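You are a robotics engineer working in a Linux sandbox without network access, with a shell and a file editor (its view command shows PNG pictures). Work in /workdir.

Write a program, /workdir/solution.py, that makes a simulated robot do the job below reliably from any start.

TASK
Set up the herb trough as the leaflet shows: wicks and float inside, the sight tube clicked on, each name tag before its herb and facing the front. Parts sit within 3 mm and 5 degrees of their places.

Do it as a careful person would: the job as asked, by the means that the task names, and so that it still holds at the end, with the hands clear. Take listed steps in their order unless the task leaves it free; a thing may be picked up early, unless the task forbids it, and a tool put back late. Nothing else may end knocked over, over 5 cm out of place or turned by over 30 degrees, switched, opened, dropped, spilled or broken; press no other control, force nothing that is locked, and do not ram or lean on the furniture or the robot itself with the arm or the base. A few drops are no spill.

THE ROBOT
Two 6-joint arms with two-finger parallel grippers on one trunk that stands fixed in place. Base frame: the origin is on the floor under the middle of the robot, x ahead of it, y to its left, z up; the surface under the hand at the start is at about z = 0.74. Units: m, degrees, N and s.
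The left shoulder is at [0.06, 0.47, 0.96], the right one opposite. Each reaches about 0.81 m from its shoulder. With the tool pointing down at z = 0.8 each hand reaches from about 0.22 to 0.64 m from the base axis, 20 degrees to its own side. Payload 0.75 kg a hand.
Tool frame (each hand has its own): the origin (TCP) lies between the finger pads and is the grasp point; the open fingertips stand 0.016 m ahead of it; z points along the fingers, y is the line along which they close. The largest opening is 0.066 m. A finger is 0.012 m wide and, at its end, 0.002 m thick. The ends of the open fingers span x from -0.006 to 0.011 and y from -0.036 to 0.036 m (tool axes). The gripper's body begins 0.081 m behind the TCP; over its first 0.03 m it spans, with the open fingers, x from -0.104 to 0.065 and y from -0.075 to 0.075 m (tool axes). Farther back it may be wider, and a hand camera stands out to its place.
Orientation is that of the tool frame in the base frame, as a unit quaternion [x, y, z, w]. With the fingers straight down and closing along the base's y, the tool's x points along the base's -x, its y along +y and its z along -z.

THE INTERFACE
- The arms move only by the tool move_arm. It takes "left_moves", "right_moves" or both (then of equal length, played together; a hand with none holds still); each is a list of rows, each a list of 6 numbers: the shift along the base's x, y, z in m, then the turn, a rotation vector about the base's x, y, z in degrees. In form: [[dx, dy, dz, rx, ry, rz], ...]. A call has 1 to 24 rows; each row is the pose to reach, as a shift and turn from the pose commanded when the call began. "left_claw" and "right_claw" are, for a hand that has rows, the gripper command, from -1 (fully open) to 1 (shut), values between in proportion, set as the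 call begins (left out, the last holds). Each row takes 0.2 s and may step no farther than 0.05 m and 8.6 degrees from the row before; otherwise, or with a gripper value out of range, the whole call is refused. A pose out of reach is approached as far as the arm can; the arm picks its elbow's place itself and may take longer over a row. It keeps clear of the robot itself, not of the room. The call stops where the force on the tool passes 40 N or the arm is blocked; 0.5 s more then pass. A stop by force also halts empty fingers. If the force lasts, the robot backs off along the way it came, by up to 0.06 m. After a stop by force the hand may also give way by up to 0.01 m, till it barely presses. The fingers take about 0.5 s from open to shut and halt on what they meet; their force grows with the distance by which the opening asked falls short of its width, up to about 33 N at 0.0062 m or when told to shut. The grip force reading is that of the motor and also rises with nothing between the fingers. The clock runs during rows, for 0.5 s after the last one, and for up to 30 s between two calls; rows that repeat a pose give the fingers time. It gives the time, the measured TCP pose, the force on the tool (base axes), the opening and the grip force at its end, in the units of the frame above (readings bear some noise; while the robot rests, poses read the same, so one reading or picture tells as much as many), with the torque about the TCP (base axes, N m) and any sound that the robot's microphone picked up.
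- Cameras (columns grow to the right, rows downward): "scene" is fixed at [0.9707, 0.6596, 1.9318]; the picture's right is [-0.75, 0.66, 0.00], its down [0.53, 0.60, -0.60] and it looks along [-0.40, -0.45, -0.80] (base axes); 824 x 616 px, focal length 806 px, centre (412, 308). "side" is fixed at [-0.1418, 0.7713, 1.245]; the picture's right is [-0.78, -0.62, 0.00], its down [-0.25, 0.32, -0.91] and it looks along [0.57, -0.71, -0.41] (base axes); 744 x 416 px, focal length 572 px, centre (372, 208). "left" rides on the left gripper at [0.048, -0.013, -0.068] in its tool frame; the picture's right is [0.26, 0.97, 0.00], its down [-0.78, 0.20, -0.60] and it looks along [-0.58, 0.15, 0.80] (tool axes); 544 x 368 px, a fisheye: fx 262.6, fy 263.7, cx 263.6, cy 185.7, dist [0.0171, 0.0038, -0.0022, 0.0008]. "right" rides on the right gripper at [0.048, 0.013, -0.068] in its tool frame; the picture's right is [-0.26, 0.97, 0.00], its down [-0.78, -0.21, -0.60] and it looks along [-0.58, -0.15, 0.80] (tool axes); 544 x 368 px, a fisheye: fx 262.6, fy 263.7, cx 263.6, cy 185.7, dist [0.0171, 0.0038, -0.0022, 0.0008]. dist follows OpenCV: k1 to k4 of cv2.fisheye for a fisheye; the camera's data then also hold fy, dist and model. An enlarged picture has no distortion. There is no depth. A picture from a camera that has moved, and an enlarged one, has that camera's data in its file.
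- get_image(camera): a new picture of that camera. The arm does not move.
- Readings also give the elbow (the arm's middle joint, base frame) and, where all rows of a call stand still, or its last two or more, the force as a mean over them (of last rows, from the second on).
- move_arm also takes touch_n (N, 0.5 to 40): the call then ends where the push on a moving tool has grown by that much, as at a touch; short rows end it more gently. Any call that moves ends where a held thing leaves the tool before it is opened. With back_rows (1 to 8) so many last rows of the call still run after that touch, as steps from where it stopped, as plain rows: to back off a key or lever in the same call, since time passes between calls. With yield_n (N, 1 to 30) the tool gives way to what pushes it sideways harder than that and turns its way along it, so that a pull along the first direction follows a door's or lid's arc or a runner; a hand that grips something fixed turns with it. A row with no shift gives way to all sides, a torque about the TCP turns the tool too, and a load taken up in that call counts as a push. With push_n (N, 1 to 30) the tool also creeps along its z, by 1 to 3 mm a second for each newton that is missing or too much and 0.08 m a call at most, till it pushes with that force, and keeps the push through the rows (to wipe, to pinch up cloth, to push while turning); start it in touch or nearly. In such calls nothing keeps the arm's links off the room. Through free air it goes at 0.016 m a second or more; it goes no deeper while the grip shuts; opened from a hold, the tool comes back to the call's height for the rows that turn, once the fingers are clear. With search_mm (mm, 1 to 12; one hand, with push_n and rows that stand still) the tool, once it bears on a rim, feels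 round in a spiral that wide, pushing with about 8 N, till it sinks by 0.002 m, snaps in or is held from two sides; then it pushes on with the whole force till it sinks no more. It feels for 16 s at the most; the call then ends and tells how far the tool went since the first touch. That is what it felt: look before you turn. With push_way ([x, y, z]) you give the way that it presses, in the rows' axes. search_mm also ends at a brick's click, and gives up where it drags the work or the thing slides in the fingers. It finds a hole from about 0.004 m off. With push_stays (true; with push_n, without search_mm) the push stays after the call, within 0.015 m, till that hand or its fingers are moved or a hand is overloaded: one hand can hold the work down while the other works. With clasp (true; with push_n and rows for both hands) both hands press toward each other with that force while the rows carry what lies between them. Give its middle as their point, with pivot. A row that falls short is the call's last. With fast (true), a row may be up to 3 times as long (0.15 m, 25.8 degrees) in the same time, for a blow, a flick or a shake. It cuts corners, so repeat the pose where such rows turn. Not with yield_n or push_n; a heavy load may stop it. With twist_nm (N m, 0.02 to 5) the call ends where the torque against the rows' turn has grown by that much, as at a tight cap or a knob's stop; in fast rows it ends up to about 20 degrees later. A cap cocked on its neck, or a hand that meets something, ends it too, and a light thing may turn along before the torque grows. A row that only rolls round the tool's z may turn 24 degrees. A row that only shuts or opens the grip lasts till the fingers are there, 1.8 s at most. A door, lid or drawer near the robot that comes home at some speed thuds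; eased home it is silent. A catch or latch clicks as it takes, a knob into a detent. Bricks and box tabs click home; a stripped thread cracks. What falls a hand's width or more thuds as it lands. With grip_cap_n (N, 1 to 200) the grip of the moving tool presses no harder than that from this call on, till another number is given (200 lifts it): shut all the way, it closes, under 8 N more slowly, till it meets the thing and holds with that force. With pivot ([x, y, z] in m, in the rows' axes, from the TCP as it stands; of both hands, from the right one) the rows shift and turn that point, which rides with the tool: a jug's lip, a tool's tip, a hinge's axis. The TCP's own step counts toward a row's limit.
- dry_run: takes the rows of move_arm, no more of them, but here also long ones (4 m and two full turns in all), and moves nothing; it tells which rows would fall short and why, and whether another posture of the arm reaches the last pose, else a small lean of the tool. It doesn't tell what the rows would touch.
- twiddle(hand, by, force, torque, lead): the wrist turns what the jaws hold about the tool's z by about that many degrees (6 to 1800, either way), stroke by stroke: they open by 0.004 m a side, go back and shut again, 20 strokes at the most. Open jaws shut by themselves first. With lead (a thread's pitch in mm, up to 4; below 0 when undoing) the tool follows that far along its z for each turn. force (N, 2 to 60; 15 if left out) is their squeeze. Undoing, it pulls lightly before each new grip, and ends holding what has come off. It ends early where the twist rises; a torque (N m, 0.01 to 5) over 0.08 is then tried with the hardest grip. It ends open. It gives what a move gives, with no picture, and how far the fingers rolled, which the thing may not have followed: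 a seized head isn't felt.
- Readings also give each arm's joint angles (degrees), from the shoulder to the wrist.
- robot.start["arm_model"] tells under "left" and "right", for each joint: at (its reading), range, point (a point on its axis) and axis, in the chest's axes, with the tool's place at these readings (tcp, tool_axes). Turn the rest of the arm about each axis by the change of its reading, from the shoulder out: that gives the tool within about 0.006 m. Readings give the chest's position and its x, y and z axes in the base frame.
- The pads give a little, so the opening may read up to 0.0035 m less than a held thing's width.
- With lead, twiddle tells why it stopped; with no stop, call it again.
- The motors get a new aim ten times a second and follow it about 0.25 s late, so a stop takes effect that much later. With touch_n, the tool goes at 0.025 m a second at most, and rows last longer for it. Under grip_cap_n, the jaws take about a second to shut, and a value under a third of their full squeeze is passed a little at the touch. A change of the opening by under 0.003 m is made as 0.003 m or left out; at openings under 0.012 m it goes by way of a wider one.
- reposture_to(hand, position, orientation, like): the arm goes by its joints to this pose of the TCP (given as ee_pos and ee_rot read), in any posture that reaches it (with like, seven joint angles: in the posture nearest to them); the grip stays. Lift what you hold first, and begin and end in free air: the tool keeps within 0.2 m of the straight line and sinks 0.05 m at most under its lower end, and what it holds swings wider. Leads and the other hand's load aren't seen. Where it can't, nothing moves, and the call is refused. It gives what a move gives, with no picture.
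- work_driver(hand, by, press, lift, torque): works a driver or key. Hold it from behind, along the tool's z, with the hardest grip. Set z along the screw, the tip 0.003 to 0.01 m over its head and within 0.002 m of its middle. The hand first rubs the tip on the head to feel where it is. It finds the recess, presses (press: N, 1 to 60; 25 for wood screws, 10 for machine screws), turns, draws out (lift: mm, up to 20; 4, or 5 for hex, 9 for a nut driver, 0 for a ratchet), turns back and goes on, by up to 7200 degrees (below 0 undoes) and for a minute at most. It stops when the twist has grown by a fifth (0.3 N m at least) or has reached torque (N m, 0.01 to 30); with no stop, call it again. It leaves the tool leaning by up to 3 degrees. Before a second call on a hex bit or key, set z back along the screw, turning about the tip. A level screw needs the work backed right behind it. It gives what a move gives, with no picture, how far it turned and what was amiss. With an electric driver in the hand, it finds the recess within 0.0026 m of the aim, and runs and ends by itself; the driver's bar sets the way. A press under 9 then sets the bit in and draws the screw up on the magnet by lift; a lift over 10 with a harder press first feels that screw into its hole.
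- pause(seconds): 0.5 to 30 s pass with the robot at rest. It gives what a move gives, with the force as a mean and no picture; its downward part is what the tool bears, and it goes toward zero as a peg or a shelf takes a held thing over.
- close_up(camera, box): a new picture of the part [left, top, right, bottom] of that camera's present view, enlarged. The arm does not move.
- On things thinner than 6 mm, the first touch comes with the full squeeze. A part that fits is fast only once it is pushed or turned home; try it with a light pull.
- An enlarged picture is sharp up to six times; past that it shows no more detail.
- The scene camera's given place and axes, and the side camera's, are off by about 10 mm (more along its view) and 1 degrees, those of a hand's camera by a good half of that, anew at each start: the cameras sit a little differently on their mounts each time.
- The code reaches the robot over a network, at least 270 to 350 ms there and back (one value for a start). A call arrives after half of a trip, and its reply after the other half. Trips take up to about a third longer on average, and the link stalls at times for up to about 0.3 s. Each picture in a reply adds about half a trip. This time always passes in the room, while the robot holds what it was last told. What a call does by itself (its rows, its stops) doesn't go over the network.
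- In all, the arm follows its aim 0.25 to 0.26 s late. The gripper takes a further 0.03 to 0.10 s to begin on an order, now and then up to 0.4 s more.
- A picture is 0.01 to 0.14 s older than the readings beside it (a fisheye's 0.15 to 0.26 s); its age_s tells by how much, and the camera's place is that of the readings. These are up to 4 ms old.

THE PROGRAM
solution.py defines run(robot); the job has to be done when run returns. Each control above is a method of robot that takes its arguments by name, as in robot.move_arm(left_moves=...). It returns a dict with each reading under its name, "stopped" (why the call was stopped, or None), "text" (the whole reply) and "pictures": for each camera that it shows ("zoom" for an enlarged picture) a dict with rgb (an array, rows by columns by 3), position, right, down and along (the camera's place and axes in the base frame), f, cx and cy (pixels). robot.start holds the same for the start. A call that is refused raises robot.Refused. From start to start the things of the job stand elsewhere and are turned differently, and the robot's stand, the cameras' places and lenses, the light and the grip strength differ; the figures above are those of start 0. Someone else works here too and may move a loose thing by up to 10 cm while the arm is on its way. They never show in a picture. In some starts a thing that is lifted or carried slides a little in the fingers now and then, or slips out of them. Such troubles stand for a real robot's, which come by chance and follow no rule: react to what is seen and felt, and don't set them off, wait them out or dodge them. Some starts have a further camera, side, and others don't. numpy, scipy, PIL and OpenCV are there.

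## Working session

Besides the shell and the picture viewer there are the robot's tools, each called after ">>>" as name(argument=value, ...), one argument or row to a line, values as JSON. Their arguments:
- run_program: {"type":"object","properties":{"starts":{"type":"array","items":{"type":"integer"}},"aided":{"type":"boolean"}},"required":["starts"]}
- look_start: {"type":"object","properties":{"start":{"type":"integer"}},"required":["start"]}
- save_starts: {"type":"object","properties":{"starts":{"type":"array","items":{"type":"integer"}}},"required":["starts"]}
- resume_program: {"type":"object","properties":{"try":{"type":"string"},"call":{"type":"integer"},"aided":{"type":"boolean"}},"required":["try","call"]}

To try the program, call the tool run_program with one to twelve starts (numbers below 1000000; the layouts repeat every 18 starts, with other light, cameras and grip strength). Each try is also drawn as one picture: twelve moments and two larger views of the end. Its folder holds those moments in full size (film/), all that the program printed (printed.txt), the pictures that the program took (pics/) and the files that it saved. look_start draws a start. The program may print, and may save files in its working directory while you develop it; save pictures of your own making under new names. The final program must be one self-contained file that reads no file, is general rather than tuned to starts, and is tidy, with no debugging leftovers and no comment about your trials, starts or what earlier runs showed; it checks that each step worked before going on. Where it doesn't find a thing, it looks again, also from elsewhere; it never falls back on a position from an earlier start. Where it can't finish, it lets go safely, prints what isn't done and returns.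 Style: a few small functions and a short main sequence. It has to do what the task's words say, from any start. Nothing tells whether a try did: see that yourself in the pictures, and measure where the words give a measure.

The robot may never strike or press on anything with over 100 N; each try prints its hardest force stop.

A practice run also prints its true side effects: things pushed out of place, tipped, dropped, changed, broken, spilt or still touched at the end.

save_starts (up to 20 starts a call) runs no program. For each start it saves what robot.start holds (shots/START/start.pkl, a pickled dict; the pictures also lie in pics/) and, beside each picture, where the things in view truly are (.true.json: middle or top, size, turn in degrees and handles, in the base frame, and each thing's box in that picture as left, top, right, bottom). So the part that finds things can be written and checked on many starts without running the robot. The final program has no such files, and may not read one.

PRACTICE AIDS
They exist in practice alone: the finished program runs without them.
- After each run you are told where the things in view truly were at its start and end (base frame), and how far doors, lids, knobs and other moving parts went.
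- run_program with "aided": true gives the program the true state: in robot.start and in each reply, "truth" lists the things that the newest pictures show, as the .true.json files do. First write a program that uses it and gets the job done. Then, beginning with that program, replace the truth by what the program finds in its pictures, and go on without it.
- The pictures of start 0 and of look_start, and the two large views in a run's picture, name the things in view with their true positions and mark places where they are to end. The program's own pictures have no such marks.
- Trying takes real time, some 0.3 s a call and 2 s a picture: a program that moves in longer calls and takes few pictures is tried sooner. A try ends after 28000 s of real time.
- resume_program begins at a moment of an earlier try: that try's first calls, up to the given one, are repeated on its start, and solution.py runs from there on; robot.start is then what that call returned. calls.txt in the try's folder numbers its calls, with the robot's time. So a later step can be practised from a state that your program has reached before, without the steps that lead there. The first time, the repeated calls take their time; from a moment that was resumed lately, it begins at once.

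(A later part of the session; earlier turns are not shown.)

```bash
cd /workdir && ls && wc -l src/*.py && cat src/10_geometry.py src/20_shapes.py
```

```text
__pycache__
an1.py
an2.py
an3.py
an4.py
an5.py
an6.py
an7.py
build.py
data
dev_log.py
dev_survey.py
draw.py
fake.py
kin.py
lib0.py
mont.py
off.py
par.sh
pics
plot.py
rec.py
rtext.py
runs
sfm.py
shots
solution.py
src
start0
t_cal.py
t_col.py
t_find.py
t_flat.py
t_gauge.py
t_miss.py
t_plan.py
t_servo.py
t_shape.py
t_votes.py
tab.py
v
  124 src/10_geometry.py
  194 src/20_shapes.py
  113 src/30_view.py
  136 src/35_arm.py
  123 src/40_calibrate.py
  121 src/50_fit.py
  101 src/55_find.py
   50 src/60_clutter.py
  122 src/65_plan.py
  165 src/70_bench.py
 1249 total
"""Sets up the self-watering herb trough with two arms and their hand cameras.

Lengths are in metres and angles in radians; a pose is a 4 x 4 matrix in the base frame.
"""
import collections
import functools
import itertools

import cv2
import numpy as np
from scipy import ndimage
from scipy.spatial import ConvexHull
from scipy.spatial.transform import Rotation

MM = 1e-3
DEG = np.pi / 180
X, Y, Z = np.eye(3)
TABLE = 0.740
BOARD = 0.749
WIDEST = 0.066


class Failed(Exception):
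    """A step did not work."""


# ---------------------------------------------------------------- geometry

def turn(axis, angle):
    """Poses turned about the x, y or z axis; angle may be an array."""
    i, j = {'x': (1, 2), 'y': (2, 0), 'z': (0, 1)}[axis]
    pose = np.zeros(np.shape(angle) + (4, 4)) + np.eye(4)
    pose[..., i, i] = pose[..., j, j] = np.cos(angle)
    pose[..., j, i] = np.sin(angle)
    pose[..., i, j] = -np.sin(angle)
    return pose


def shift(offset):
    pose = np.zeros(np.shape(offset)[:-1] + (4, 4)) + np.eye(4)
    pose[..., :3, 3] = offset
    return pose


def motion(step):
    """The pose given by a shift and a rotation vector."""
    pose = shift(step[:3])
    pose[:3, :3] = cv2.Rodrigues(np.array(step[3:], float))[0]
    return pose


def difference(start, end):
    """The shift and the rotation vector, in base axes, that lead from one pose to another."""
    spin = Rotation.from_matrix(end[:3, :3] @ start[:3, :3].T).as_rotvec()
    return np.r_[end[:3, 3] - start[:3, 3], spin]


def moved(pose, step):
    """The pose after a shift and a turn about its own origin, both in base axes."""
    return shift(pose[:3, 3]) @ motion(step) @ shift(-pose[:3, 3]) @ pose


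def apply(pose, points):
    return points @ pose[:3, :3].T + pose[:3, 3]


def norm(vectors):
    return np.linalg.norm(vectors, axis=-1)


def unit(vectors):
    return vectors / (norm(vectors)[..., None] + 1e-12)


def grid(*axes):
    """Every combination of the given coordinates, one to a row."""
    return np.stack(np.meshgrid(*axes, indexing='ij'), -1).reshape(-1, len(axes))


def scatter(count, dimensions):
    """Points spread evenly between -1 and 1, the first one in the middle."""
    return (np.arange(count)[:, None] * np.sqrt([2, 3, 5, 7, 11, 13][:dimensions]) + 0.5) % 1 * 2 - 1


inv = np.linalg.inv


class Chain:
    """Kinematics of one arm, with errors in its joint zeros, its mounting and its link lengths."""
    SPREAD = np.r_[np.array([1, 1, 1, 4, 4, 4]) * DEG, [1.5 * MM] * 3, [0.5 * DEG] * 3, [0.4 * MM] * 2]
    LIMITS = np.array([[-165, -95, 25, -120, 20, -163], [165, 66, 168, 120, 119, 163]]) * DEG
    CRANK = np.arctan2(0.05955, 0.3)
    HAND = 0.1998

    def __init__(self, shoulder, errors=0 * SPREAD):
        self.zeros = errors[:6]
        self.base = shift(shoulder) @ motion(errors[6:12])
        self.upper, self.fore = errors[12:] + [np.hypot(0.05955, 0.3), 0.3]

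    def elbow(self, joints):
        a = (joints + self.zeros).T
        upper_arm = turn('y', a[1] + self.CRANK) @ shift(self.upper * Z)
        return self.base @ turn('z', a[0]) @ upper_arm @ turn('y', a[2] - self.CRANK)

    def tool(self, joints):
        a = (joints + self.zeros).T
        wrist = turn('z', a[3]) @ turn('y', a[4]) @ turn('z', a[5])
        return self.elbow(joints) @ shift(self.fore * Z) @ wrist @ shift(self.HAND * Z)

    def joints(self, tool):
        local = inv(self.base) @ tool
        x, y, z = (local[..., :3, 3] - self.HAND * local[..., :3, 2]).T
        cosine = (x * x + y * y + z * z - self.upper ** 2 - self.fore ** 2) / (2 * self.upper * self.fore)
        bend = np.arccos(np.clip(cosine, -1, 1))
        waist = np.arctan2(y, x)
        lean = np.arctan2(np.hypot(x, y), z)
        lean = lean - np.arctan2(self.fore * np.sin(bend), self.upper + self.fore * np.cos(bend))
        w = turn('y', -lean - bend) @ turn('z', -waist) @ local
        return np.stack([waist, lean - self.CRANK, bend + self.CRANK,
                         np.arctan2(w[..., 1, 2], w[..., 0, 2]), np.arccos(np.clip(w[..., 2, 2], -1, 1)),
                         np.arctan2(w[..., 2, 1], -w[..., 2, 0])], -1) - self.zeros

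    def allows(self, joints, slack=0):
        return ((joints > self.LIMITS[0] - slack) & (joints < self.LIMITS[1] + slack)).all(-1)


# ---------------------------------------------------------------- shapes, given in mm

def ring(z, radius, half_x=0, half_y=0, at=(0, 0)):
    """A level circle, or a rectangle whose corners have that radius."""
    angles = (np.arange(4)[:, None] + np.linspace(0, 1, 6 if radius < 15 else 10)) * np.pi / 2
    corners = np.maximum([half_x - radius, half_y - radius], 0) * [[1, 1], [-1, 1], [-1, -1], [1, -1]]
    points = (corners[:, None] + radius * np.stack([np.cos(angles), np.sin(angles)], -1)).reshape(-1, 2)
    return np.c_[points + at, np.full(len(points), z)]


def lathe(*profile, at=(0, 0)):
    return np.concatenate([ring(z, radius, at=at) for z, radius in profile])


def spread_out(points, spacing):
    """A few of the points, such that none of the rest is farther than that from them."""
    chosen, nearest = [], 1 + norm(points - points.mean(0))
    while nearest.max() > spacing:
        chosen.append(nearest.argmax())
        nearest = np.minimum(nearest, norm(points - points[chosen[-1]]))
    return points[chosen]


class Piece:
    """A convex piece. One with a colour is looked for in pictures; a solid one hides things and is kept clear of."""

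    def __init__(self, colour, corners, solid=True):
        self.corners = np.unique(np.round(corners, 6), axis=0) * MM
        self.low, self.high = self.corners.min(0), self.corners.max(0)
        self.flat = self.low[2] == self.high[2]
        self.colour, self.solid = colour, solid and not self.flat
        if not self.flat:
            self.hull = ConvexHull(self.corners)
            self.faces = np.unique(self.hull.equations.round(5), axis=0)

    def distance(self, points):
        """About how far outside the points lie, in the piece's own frame; below zero inside."""
        return (points @ self.faces[:, :3].T + self.faces[:, 3]).max(-1)

    def hides(self, eye, points):
        """Whether the piece lies between the eye and each point, in the piece's own frame."""
        start = self.faces[:, :3] @ eye + self.faces[:, 3] + 0.1 * MM
        rate = (points - eye) @ self.faces[:, :3].T + 1e-12
        cut = -start / rate
        return np.where(rate < 0, cut, 0).max(1, initial=0) < np.where(rate > 0, cut, 1).min(1, initial=1)

    def skin(self, spacing):
        """Points all over the surface, no farther than that from each other."""
        parts = min(30, 2 + int(norm(self.high - self.low) / spacing))
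        shares = grid(*[range(parts + 1)] * 3)
        points = shares[shares.sum(1) == parts] / parts @ self.corners[self.hull.simplices]
        return spread_out(points.reshape(-1, 3), spacing)


def finger_sections(gap, levels):
    """Corners of the cross-sections of both fingers, in the tool's frame."""
    table = np.array([(-80, -24, 22, 8, 27), (-53, -32, 32, 7, 27), (-35, -25, 26, 5, 25), (16, -4, 8, 0, 2)])
    bounds = np.array([np.interp(levels, table[:, 0], column) for column in table.T]).T
    finger = np.concatenate([grid(np.linspace(*row[1:3], 5), row[3:5], row[:1]) for row in bounds]) * MM + gap / 2 * Y
    return np.array([finger, finger * [1, -1, 1]])


@functools.cache
def hand_body(side):
    """Points on the rail, camera, motor, bracket and wrist of a hand, in the tool's frame."""
    blocks = [grid([-24, 14], [-75, 75], [-103, -76]), grid([40, 67], [-16 - 13 * side, 16 - 13 * side], [-96, -68]),
              grid([-62, 45], [-22, 22], [-132, -100]),
              [(x, y, z) for x, z in ((-63, -114), (-105, -94), (-116, -118), (-75, -138)) for y in (-27, 27)],
              grid([-38, 38], [-30, 30], [-230, -132])]
    return spread_out(np.concatenate([Piece(None, corners).skin(6 * MM) for corners in blocks]), 10 * MM)


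def hand_points(side, gap):
    return np.r_[finger_sections(gap, np.linspace(-72, 16, 12)).reshape(-1, 3), hand_body(side)]


POT_PLACES = [(-100, 14), (-20, 14), (60, 14)]
TAG_PLACES = [(-100, -40), (-20, -40), (60, -40)]
GAUGE_PLACE = (118, 23)
HERBS = {'basil': 'white', 'chives': 'yellow', 'sage': 'blue'}
SPINS = turn('z', np.arange(0, 360, 10) * DEG)
PAD = np.array([2, 0, 10]) * MM  # the middle of the fingertips, in the tool's frame

Grip = collections.namedtuple('Grip', 'tool width opening cost')


def grips(point, width, leans, spins=(0,), cost=0.0):
    """Ways to pinch a part at a point, with the tool leaning by so many degrees from the part's upright."""
    return [Grip(shift(np.multiply(point, MM)) @ turn('z', spin * DEG) @ turn('y', np.pi - lean * DEG) @ shift(-PAD),
                 width * MM, min((width + 12) * MM, WIDEST), cost) for lean in leans for spin in spins]


def lying(radius):
    return shift(radius * MM * Z) @ turn('y', np.pi / 2)


class Part:
    """A thing of the job. Its origin is the middle of its foot."""
    stances = [np.eye(4)]  # the ways it may rest on a level surface
    symmetries = np.eye(4)[None]
    entry = np.zeros(3)  # the point that has to be aimed best
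    push = 3  # N to seat it
    LEANS = range(-60, 61, 5)
    ACROSS = (-120, -105, -90, -75, 75, 90, 105, 120)

    def __init__(self, name, pieces):
        self.name, self.pieces, self.colour, self.pose = name, pieces, pieces[0].colour, None
        self.solids = [piece for piece in pieces if piece.solid]
        self.skin = np.concatenate([piece.skin(4 * MM + 0.04 * norm(piece.high - piece.low)) for piece in self.solids])
        self.middle = (self.skin.min(0) + self.skin.max(0)) / 2
        self.radius = norm(self.skin - self.middle).max()

    @property
    def upright(self):
        return abs(self.pose[2, 2]) > 0.9


class Trough(Part):
    def __init__(self):
        pieces = [Piece('clay', np.r_[ring(0, 7, 149.6, 61.3), ring(74.3, 7, 149.7, 61.7)], solid=False)]
        for side in (1, -1):
            pieces += [Piece(None, grid([-146, 146], [side * 57, side * 61], [1, 74])),
                       Piece(None, grid([-146, 146], [side * 51, side * 57], [62, 68])),
                       Piece(None, grid([side * 145, side * 149], [-57, 57], [1, 74]))]
        for at in POT_PLACES:
            pieces += [Piece('light', ring(16, 10.5, at=at)), Piece('dark', ring(15.5, 6.6, at=at))]
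        pieces += [Piece('light', ring(16.5, 17.3, at=GAUGE_PLACE)), Piece('dark', ring(16, 13.7, at=GAUGE_PLACE))]
        super().__init__('trough', pieces)


class Deck(Part):
    entry = np.r_[GAUGE_PLACE, 0] * MM
    grips = [*grips((20, 14, 13), 28, Part.LEANS, (90, 270)), *grips((-60, 14, 13), 28, Part.LEANS, (90, 270), 0.7),
             *grips((-20, -34.5, 17), 45, Part.LEANS, (0, 180), 1.5)]

    def __init__(self):
        pieces = [Piece('grey', np.r_[ring(8, 7, 144.8, 57), ring(15, 7, 144.8, 57)]),
                  Piece(None, lathe((0, 7.5), (22.8, 7.5), at=GAUGE_PLACE)), Piece('any', ring(15.1, 11, at=(118, -28)))]
        for colour, hole, slot in zip(HERBS.values(), POT_PLACES, TAG_PLACES):
            pieces += [Piece(colour, ring(15.1, 33.7, at=hole)), Piece('dark', ring(15.1, 0, 7.4, 2.2, at=slot))]
        super().__init__('deck', pieces)


class Wick(Part):
    stances = [np.eye(4), lying(6)]
    symmetries = np.r_[SPINS, SPINS @ shift(41 * MM * Z) @ turn('y', np.pi)]
    grips = [*grips((0, 0, 31), 12, Part.LEANS), *grips((-1.5, 0, 22), 12, [90], cost=0.2),
             *grips((-4, 0, 32), 12, range(35, 70, 5), cost=0.3), *grips((4, 0, 32), 12, range(-65, -30, 5), cost=0.3)]

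    def __init__(self):
        super().__init__('wick', [Piece('white', lathe((0, 4.5), (1.5, 6), (39.5, 6), (41, 4.5)))])


class Float(Part):
    stances = [np.eye(4), lying(13)]
    symmetries = SPINS
    grips = [*grips((0, 0, 76), 4.5, Part.LEANS), *grips((0, 0, 19), 26, [*Part.LEANS, *Part.ACROSS], cost=0.5)]

    def __init__(self):
        super().__init__('float', [Piece('white', lathe((0, 11.5), (1.5, 13), (28.5, 13))),
                                   Piece('red', lathe((28.5, 2.3), (87, 2.3), (88.3, 1)))])


class Tube(Part):
    push = 25
    stances = [np.eye(4), lying(11)]
    symmetries = SPINS
    grips = grips((0, 0, 34), 22, [*Part.LEANS, *Part.ACROSS])

    def __init__(self):
        super().__init__('sight tube', [Piece('green', lathe((42, 11), (47.2, 11), (50, 8.2))),
                                        Piece('glass', lathe((0, 11), (42, 11)))])


class Pot(Part):
    stances = [np.eye(4), lying(29)]
    symmetries = SPINS
    grips = grips((0, 0, 48), 58, [*Part.LEANS, *Part.ACROSS])

    def __init__(self, herb):
        super().__init__(f'{herb} pot', [Piece(HERBS[herb], lathe((36, 29.2), (56, 29.2))),
                                         Piece(HERBS[herb], lathe((0, 20), (23, 24.7), (36, 25.2))),
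                                         Piece(None, lathe((56, 12), (78, 24), (108, 24), (114, 16)))])


class Tag(Part):
    stances = [np.eye(4), *(shift(2 * MM * Z) @ turn('x', np.array([np.pi, -np.pi]) / 2))]
    grips = [*grips((0, 0, 27), 4, Part.LEANS, (0, 180)), *grips((0, 0, 27), 44, Part.LEANS, (90, 270), 2)]

    def __init__(self, herb):
        super().__init__(f'{herb} tag', [Piece(HERBS[herb], grid([-22, 22], [-2, 2], [13, 37])),
                                         Piece(None, grid([-7, 7], [-2, 2], [0, 13]))])
```

```bash
cd /workdir && cat src/30_view.py src/35_arm.py src/40_calibrate.py
```

```text
# ---------------------------------------------------------------- pictures

def tone(rgb, colour):
    """How much pixels look like a colour; above zero they count as it."""
    red, green, blue = np.moveaxis(np.log(rgb.astype(np.float32) + 8), -1, 0)
    u, v = red - green, green - blue
    return {
        'white': lambda: 0.34 - np.hypot(u - 0.08, v - 0.05) + 0.2 * np.minimum(green - 5, 0),
        'grey': lambda: 0.2 - np.hypot(u + 0.04, v + 0.04) + 0.3 * np.minimum(green - 4.2, 0),
        'glass': lambda: 0.4 - np.hypot(u, v),
        'blue': lambda: -0.6 * u - 0.8 * v - 0.22,
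        'yellow': lambda: np.minimum(v - 2.2 * u - 0.3, 4 * u + 0.5),
        'green': lambda: 2 * np.minimum(v, 0) - u - 0.15,
        'red': lambda: u - 1.3 * v - 0.25,
        'clay': lambda: u - 0.8 * v - 0.12,
        'wood': lambda: np.minimum(np.minimum(v - 0.24, v - 0.95 * u), 2.2 * u + 0.2 - v),
        'light': lambda: green,
        'dark': lambda: -green,
    }[colour]()


def reported_camera(picture):
    pose = shift(picture['position'])
    axes = np.array([picture['right'], picture['down'], picture['along']]).T
    pose[:3, :3] = Rotation.from_matrix(axes).as_matrix()
    return pose


class View:
    """An enlarged, undistorted picture from a hand camera."""

    def __init__(self, arm, picture):
        self.arm, self.gap, self.rgb = arm, arm.gap, picture['rgb']
        self.focal, self.centre = picture['f'], np.array([picture['cx'], picture['cy']]) - 0.5
        self.reported = reported_camera(picture)
        self.read_mount = inv(arm.read_pose()) @ self.reported
        self.masks = {}
        self.locate()

    def locate(self):
        self.joints = self.arm.nominal.joints(self.reported @ inv(self.arm.read_mount))
        self.tool = self.arm.chain.tool(self.joints)
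        self.pose = self.tool @ self.arm.mount
        self.eye = self.pose[:3, 3]

    def unobscured(self):
        """The pixels that the hand's own fingers leave free."""
        free = np.ones(self.rgb.shape[:2], np.uint8)
        for finger in finger_sections(self.gap, np.linspace(-80, 16, 25)):
            points = apply(self.tool, (finger[:, None] + grid(*[[-MM, MM]] * 3)).reshape(-1, 3))
            pixels = self.pixels(points[self.depth(points) > 5 * MM])
            cv2.fillConvexPoly(free, cv2.convexHull(pixels.astype(np.int32)), 0)
        return free

    def beside(self, parts):
        """The pixels that neither the fingers nor the parts cover."""
        free = self.unobscured.copy()
        for points in (apply(part.pose, piece.corners) for part in parts for piece in part.solids):
            if self.depth(points).max() > 0.02:
                pixels = self.pixels(points[self.depth(points) > 0.02])
                cv2.fillConvexPoly(free, cv2.convexHull(pixels.astype(np.int32)), 0)
        return cv2.erode(free, np.ones((5, 5)))

    def mask(self, colour):
        if colour not in self.masks:
            self.masks[colour] = np.packbits(tone(self.rgb, colour) > 0)
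        return np.unpackbits(self.masks[colour], count=self.rgb[..., 0].size).reshape(self.rgb.shape[:2])

    def depth(self, points):
        return (points - self.eye) @ self.pose[:3, 2]

    def pixels(self, points):
        local = (points - self.eye) @ self.pose[:3, :3]
        return local[..., :2] / np.maximum(local[..., 2:], 5 * MM) * self.focal + self.centre

    def rays(self, pixels):
        """Lines of sight in the camera's axes."""
        return np.concatenate([(pixels - self.centre) / self.focal, np.ones_like(pixels[..., :1])], -1)

    def on_level(self, pixels, height):
        rays = self.rays(pixels) @ self.pose[:3, :3].T
        return self.eye + rays * (height - self.eye[2]) / np.minimum(rays[..., 2:], -1e-3)

    def frames(self, pixels, margin=3):
        return ((pixels > margin) & (pixels < np.array(self.rgb.shape[1::-1]) - 1 - margin)).all(-1)

    def colours(self, pixels):
        """The colours at a table of pixels."""
        return cv2.remap(self.rgb, pixels.astype(np.float32), None, cv2.INTER_LINEAR, borderMode=cv2.BORDER_REPLICATE)

    def shows(self, points, parts):
        """Whether each point is in the picture, with neither a finger nor one of the parts before it."""
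        pixels = self.pixels(points)
        seen = self.frames(pixels)
        seen[seen] = self.unobscured[tuple(pixels[seen].astype(int).T[::-1])] > 0
        seen[seen] = in_sight(self.eye, points[seen], parts)
        return seen


def in_sight(eye, points, parts):
    """Whether none of the parts lies between the eye and each point."""
    seen, ways = np.ones(len(points), bool), unit(points - eye)
    for part in parts:
        towards = apply(part.pose, part.middle) - eye
        near = (ways @ towards) ** 2 > towards @ towards - part.radius ** 2
        if near.any():
            local = inv(part.pose)
            for piece in part.solids:
                seen[near] &= ~piece.hides(apply(local, eye), apply(local, points[near]))
    return seen


# ---------------------------------------------------------------- moving an arm

REST = (0.28, 0.40, 1.02, 0, 0)
SURVEY = [(0.27, 0.42, 1.02, 20, -12), (0.40, 0.40, 1.02, 55, 3), (0.55, 0.42, 1.01, 20, 0), (0.44, 0.34, 0.96, -30, -15),
          (0.57, 0.28, 1.00, -20, 8), (0.40, 0.22, 0.96, 25, 15), (0.27, 0.22, 1.02, -40, -15), (0.27, 0.04, 1.00, -15, -8),
          (0.38, 0.02, 0.95, -95, 20), (0.44, 0.06, 1.00, 0, 15), (0.55, 0.06, 0.97, -45, 28), (0.55, 0.13, 1.00, -80, 27),
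          (0.52, 0.26, 0.95, 50, 35), (0.52, 0.36, 0.94, -10, 37)]


class Arm:
    """One arm. Its commands lead the wanted joint angles by what weight and friction take away."""
    FRICTION = np.array([0.17, 0.65, 0.50, 0.16, 0.16, 0.30]) * DEG
    SOFTNESS = np.array([0.165, 0.165, 0.165, 0.55, 0.55, 0.55]) * DEG  # for each N m

    def __init__(self, robot, name):
        self.robot, self.name, self.reading = robot, name, robot.start
        self.side = 1 if name == 'left' else -1
        self.shoulder = np.add(robot.start['arm_model'][name]['point'][1], robot.start['chest position'])
        self.nominal = self.chain = Chain(self.shoulder)
        self.lens = robot.start['pictures'][name]
        self.read_mount = self.mount = inv(self.read_pose()) @ reported_camera(self.lens)
        self.command = shift(self.nominal.tool(self.joints + self.sag(self.joints))[:3, 3]) @ turn('y', np.pi)
        self.lead = np.array([-self.FRICTION, self.FRICTION])
        self.load = self.hold = None  # the part in the hand, and its pose in the tool's frame

    def read_pose(self):
        pose = shift(self.reading[self.name + '_ee_pos'])
        pose[:3, :3] = Rotation.from_quat(self.reading[self.name + '_ee_rot']).as_matrix()
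        return pose

    @property
    def joints(self):
        return self.nominal.joints(self.read_pose())

    @property
    def tool(self):
        return self.chain.tool(self.joints)

    @property
    def gap(self):
        return self.reading[self.name + '_finger_gap']

    def posture(self, x, y, z, heading, lean):
        """Joint angles for a tool pose given for the left arm (angles in degrees), mirrored for the right one."""
        pose = shift([x, self.side * y, z]) @ turn('z', self.side * heading * DEG) @ turn('y', np.pi - lean * DEG)
        return self.chain.joints(pose)

    def sag(self, joints, push=0):
        """How far each joint gives under the arm's weight while the tool pushes down with that force."""
        nudged = joints + 1e-4 * np.eye(7, 6)
        tool = self.nominal.tool(nudged)
        energy = 8.9 * self.nominal.elbow(nudged)[:, 2, 3] + 10.8 * tool[:, 2] @ [-0.007, 0, -0.139, 1]
        energy -= push * tool[:, 2, 3]
        return self.SOFTNESS * (energy[:6] - energy[6]) / 1e-4

    def send(self, poses, **options):
        for first in range(0, len(poses), 24):
            batch = poses[first:first + 24]
            rows = [(difference(self.command, pose) / [1, 1, 1, DEG, DEG, DEG]).tolist() for pose in batch]
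            self.reading = self.robot.move_arm(**{self.name + '_moves': rows}, **options)
            self.command = batch[-1]
            if self.reading['stopped'] or 'out of reach' in self.reading['text']:
                self.command = self.nominal.tool(self.joints + self.sag(self.joints))
                raise Failed(f"the {self.name} arm was stopped: {self.reading['stopped'] or 'out of reach'}")

    def follow(self, path, speed=0.18, push=0, gap=None):
        """Moves through a list of joint angles, and ends pushing down with the given force."""
        aims, before, way = [], self.joints, np.zeros(6)
        for joints in path:
            if abs(joints - before).max() > 0:
                way = np.clip((joints - before) / (0.06 * DEG), -1, 1) ** 3
            lead = self.lead.mean(0) + way * (self.lead[1] - self.lead[0]) / 2
            between = self.subdivide(before, joints, speed * 0.2)
            aims += [step + self.sag(step) + lead for step in between]
            before = joints
        aims += [joints + self.sag(joints, force) + lead for force in np.linspace(0, push, 2 + int(push / 3))[1:]]
        aims = [self.nominal.joints(self.command)] + aims
        poses = self.nominal.tool(np.concatenate([self.subdivide(a, b, 0.048, 8.4) for a, b in zip(aims, aims[1:])]))
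        self.send(poses, **({} if gap is None else {self.name + '_claw': 1 - 2 * gap / WIDEST}))
        return way

    def subdivide(self, start, end, length, degrees=7):
        for count in itertools.count(1):
            steps = np.linspace(start, end, count + 1)
            change = np.diff(self.nominal.tool(steps), axis=0)
            turned = np.linalg.norm(change[:, :3, :3], axis=(1, 2)).max() / np.sqrt(2)
            if norm(change[:, :3, 3]).max() < length and turned < degrees * DEG:
                return steps[1:]

    def glide(self, path, **options):
        """Follows a path through free air, and learns from where it ends how far each joint trails."""
        way = self.follow(path, **options)
        self.lead += 0.45 * np.clip(path[-1] - self.joints, -DEG, DEG) * [way < -0.9, way > 0.9]
        half = np.clip((self.lead[1] - self.lead[0]) / 2, 0.5 * self.FRICTION, 1.3 * self.FRICTION + 0.1 * DEG)
        self.lead = self.lead.mean(0) + [-half, half]

    def line(self, goal):
        """Joint angles along the straight way from here to a tool pose."""
        start = self.tool
        step = difference(start, goal)
        shares = np.linspace(0, 1, 2 + int(norm(step[:3]) / 0.02))[1:]
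        path = self.chain.joints(np.array([moved(start, share * step) for share in shares]))
        if not self.chain.allows(path, slack=5 * DEG).all():
            raise Failed(f'the {self.name} arm does not reach there')
        return path

    def settle(self, goal, point, across=0.7 * MM, upward=1.2 * MM):
        """Brings a point that rides with the tool to its place; the wrist, having least friction, does the last bit."""
        tolerance = np.array([across, across, upward, 1.2 * DEG, 1.2 * DEG, 1.2 * DEG])

        def error(joints):
            return difference(self.chain.tool(joints) @ shift(point), goal @ shift(point)) / tolerance

        for _ in range(7):
            now = self.joints
            if abs(error(now)).max() < 1:
                break
            wrist = now + np.r_[0, 0, 0, solve(lambda x: 3 * error(now + np.r_[0, 0, 0, x * DEG]), np.zeros(3), 2) * DEG]
            self.glide([wrist if abs(error(wrist)).max() < 0.9 else self.chain.joints(goal)])

    def set_gap(self, gap, **options):
        self.send([self.command] * 4, **{self.name + '_claw': 1 - 2 * gap / WIDEST}, **options)

    def look(self, points=None):
        """An enlarged picture round some points, or a wide one."""
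        centre, half = np.array([self.lens['cx'], 0]), 175
        if points is not None:
            local = apply(inv(self.tool @ self.mount), points)
            pixels = unit(local[:, :2]) * np.arccos(unit(local)[:, 2:]) * self.lens['f']
            pixels = np.clip(pixels + [self.lens['cx'], self.lens['cy']], 0, self.lens['rgb'].shape[1::-1])
            centre, half = (pixels.min(0) + pixels.max(0)) / 2, np.clip(np.ptp(pixels, axis=0).max() / 2 + 15, 50, half)
        centre = np.clip(centre, half, np.array(self.lens['rgb'].shape[1::-1]) - half)
        box = np.r_[centre - half, centre + half].astype(int).tolist()
        return View(self, self.robot.close_up(camera=self.name, box=box)['pictures']['zoom'])


# ---------------------------------------------------------------- calibration on the grain of the table

def grain(view, xs, ys, height):
    """The fine pattern of the wood at some height as it would look from straight above, and where there is wood."""
    pixels = view.pixels(grid(xs, ys, [height])).reshape(len(xs), len(ys), 2).astype(np.float32)
    flat = np.log(cv2.remap(view.rgb, pixels, None, cv2.INTER_LINEAR).astype(np.float32) + 8)
    warmth = cv2.blur(flat[..., 0] - flat[..., 2], (3, 3))
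    usable = cv2.erode((view.frames(pixels) & (warmth > 0.3)).astype(np.float32), np.ones((3, 3)))

    def smooth(image, sigma):
        return cv2.GaussianBlur(image * usable, (0, 0), sigma) / (cv2.GaussianBlur(usable, (0, 0), sigma) + 1e-4)

    detail = flat[..., :2].mean(-1)
    detail = (detail - smooth(detail, 6)) * usable
    return detail / np.sqrt(smooth(detail ** 2, 8) + 1e-4), usable


def grain_features(view, step=1.2 * MM):
    """Pixels and descriptors of features in the grain."""
    low = np.maximum(view.eye[:2] - 0.38, [0.16, -0.72])
    high = np.minimum(view.eye[:2] + 0.38, [0.85, 0.65])
    detail, usable = grain(view, np.arange(low[0], high[0], step), np.arange(low[1], high[1], step), TABLE)
    detail = np.clip(128 + 40 * detail, 0, 255).astype(np.uint8)
    sift = cv2.SIFT_create(2500, edgeThreshold=15)
    spots = {point.pt: cv2.KeyPoint(*point.pt, point.size, 0, 0, point.octave)
             for point in sift.detect(detail, cv2.erode(usable, np.ones((9, 9))).astype(np.uint8))}
    spots, descriptors = sift.compute(detail, list(spots.values()))
    if len(spots) < 20:
        return np.zeros((0, 2)), np.zeros((0, 128), np.uint8)
    places = np.array([spot.pt[::-1] for spot in spots]) * step + low
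    return view.pixels(np.c_[places, np.full(len(places), TABLE)]), descriptors.astype(np.uint8)


def match_views(first, second, features):
    """Pairs of pixels that show the same spots of the table or the boards."""
    (pixels_a, codes_a), (pixels_b, codes_b) = features[first], features[second]
    a = first.on_level(pixels_a, TABLE)[:, :2].astype(np.float32)
    b = second.on_level(pixels_b, TABLE)[:, :2].astype(np.float32)
    near = (a * a).sum(1)[:, None] + (b * b).sum(1) - 2 * a @ b.T < 0.09 ** 2
    if near.any(1).sum() < 50:
        return pixels_a[:0], pixels_b[:0]
    likeness = unit(codes_a.astype(np.float32)) @ unit(codes_b.astype(np.float32)).T * near
    j = likeness.argmax(1)
    i = np.flatnonzero((likeness.argmax(0)[j] == np.arange(len(j))) & (likeness.max(1) > 0.9))
    if len(i) > 15:
        i = i[cv2.findHomography(a[i] / MM, b[j[i]] / MM, cv2.RANSAC, 3.0)[1].ravel() > 0]
    i = i[::1 + len(i) // 80] if len(i) > 15 else i[:0]
    return pixels_a[i], pixels_b[j[i]]


def crossings(cameras, which, rays):
    """Where matched lines of sight meet: the point, how badly they miss, and the spread of its height."""
    eyes = cameras[which, :3, 3]
    ways = np.einsum('nkij,nkj->nki', cameras[which, :3, :3], rays)
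    ways = ways / ways[..., 2:]
    feet = eyes + ways * (TABLE - eyes[..., 2:])
    apart, parallax = feet[:, 0] - feet[:, 1], ways[:, 1] - ways[:, 0]
    along = unit(parallax)
    height = (apart * along).sum(1) / (norm(parallax) + 1e-9)
    blur = 0.002 * (eyes[..., 2] - TABLE).mean(1)
    return feet.mean(1) + height[:, None] * Z, np.cross(apart, along)[:, 2] / blur, blur / (norm(parallax) + 1e-9)


def levels_of(points, spread):
    """Tells for each point, of a cloud that may be tilted a little, whether it lies on the table or a board."""
    basis = np.c_[points[:, :2] - points[:, :2].mean(0), np.ones(len(points))]
    sure = np.flatnonzero(spread < 2 * MM)
    sure = sure[::1 + len(sure) // 500]
    planes = grid(np.arange(-30, 31, 6), np.arange(-18, 19, 3), np.arange(-12, 13)) * MM
    heights = points[sure, 2] - planes @ basis[sure].T
    misfit = np.minimum(np.minimum(abs(heights - TABLE), abs(heights - BOARD)), 3 * MM)
    heights = points[:, 2] - basis @ planes[misfit.sum(1).argmin()]
    return heights > (TABLE + BOARD) / 2


def solve(residuals, start, rounds):
    """Robust least squares for unknowns that are scaled to a prior spread of one, as the residuals are."""
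    x = start
    for _ in range(rounds):
        r = residuals(x)
        slopes = np.array([(residuals(x + 1e-4 * e) - r) / 1e-4 for e in np.eye(len(x))])
        weighted = min(1, 1000 / len(r)) * slopes / (1 + (r / max(2.0, 3 * np.median(abs(r)))) ** 2)
        x = x - np.linalg.solve(weighted @ slopes.T + np.eye(len(x)), weighted @ r + x)
    return x


def calibrate(arms, views):
    """Finds the errors of both arms and their camera mounts from overlapping pictures of the table."""
    mount_spread = np.r_[5 * MM, 5 * MM, 10 * MM, [0.5 * DEG] * 3]
    features = {view: grain_features(view) for view in views}
    which, rays = [], []
    for (i, first), (j, second) in itertools.combinations(enumerate(views), 2):
        a, b = match_views(first, second, features)
        which += [(i, j)] * len(a)
        rays.append(np.stack([first.rays(a), second.rays(b)], 1))
    which, rays = np.array(which), np.concatenate(rays)
    if len(which) < 300:
        raise Failed('too little of the table was recognised to calibrate the arms')
    for arm in arms:
        steps = [difference(arm.read_mount, view.read_mount) for view in views if view.arm is arm]
        arm.read_mount = moved(arm.read_mount, np.mean(steps, 0))

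    def meet(x):
        for arm, errors in zip(arms, x[1:].reshape(len(arms), -1)):
            arm.chain = Chain(arm.shoulder, errors[:-6] * Chain.SPREAD)
            arm.mount = arm.read_mount @ motion(errors[-6:] * mount_spread)
        for view in views:
            view.locate()
        return crossings(np.array([view.pose for view in views]), which, rays)

    def residuals(x, on_board, doubt):
        points, miss, spread = meet(x)
        levels = TABLE + on_board * (BOARD - TABLE + x[0] * MM)
        return np.r_[miss, (points[:, 2] - levels) / spread * np.minimum(1, first_spread / doubt)]

    x = np.zeros(1 + len(arms) * (len(Chain.SPREAD) + 6))
    first_spread = meet(x)[2]
    x = solve(lambda x: residuals(x, 0.3, 30 * MM), x, 5)
    for doubt in (2 * MM, 0.3 * MM):
        on_board = levels_of(meet(x)[0], first_spread)
        x = solve(lambda x: residuals(x, on_board, doubt), x, 3)
```

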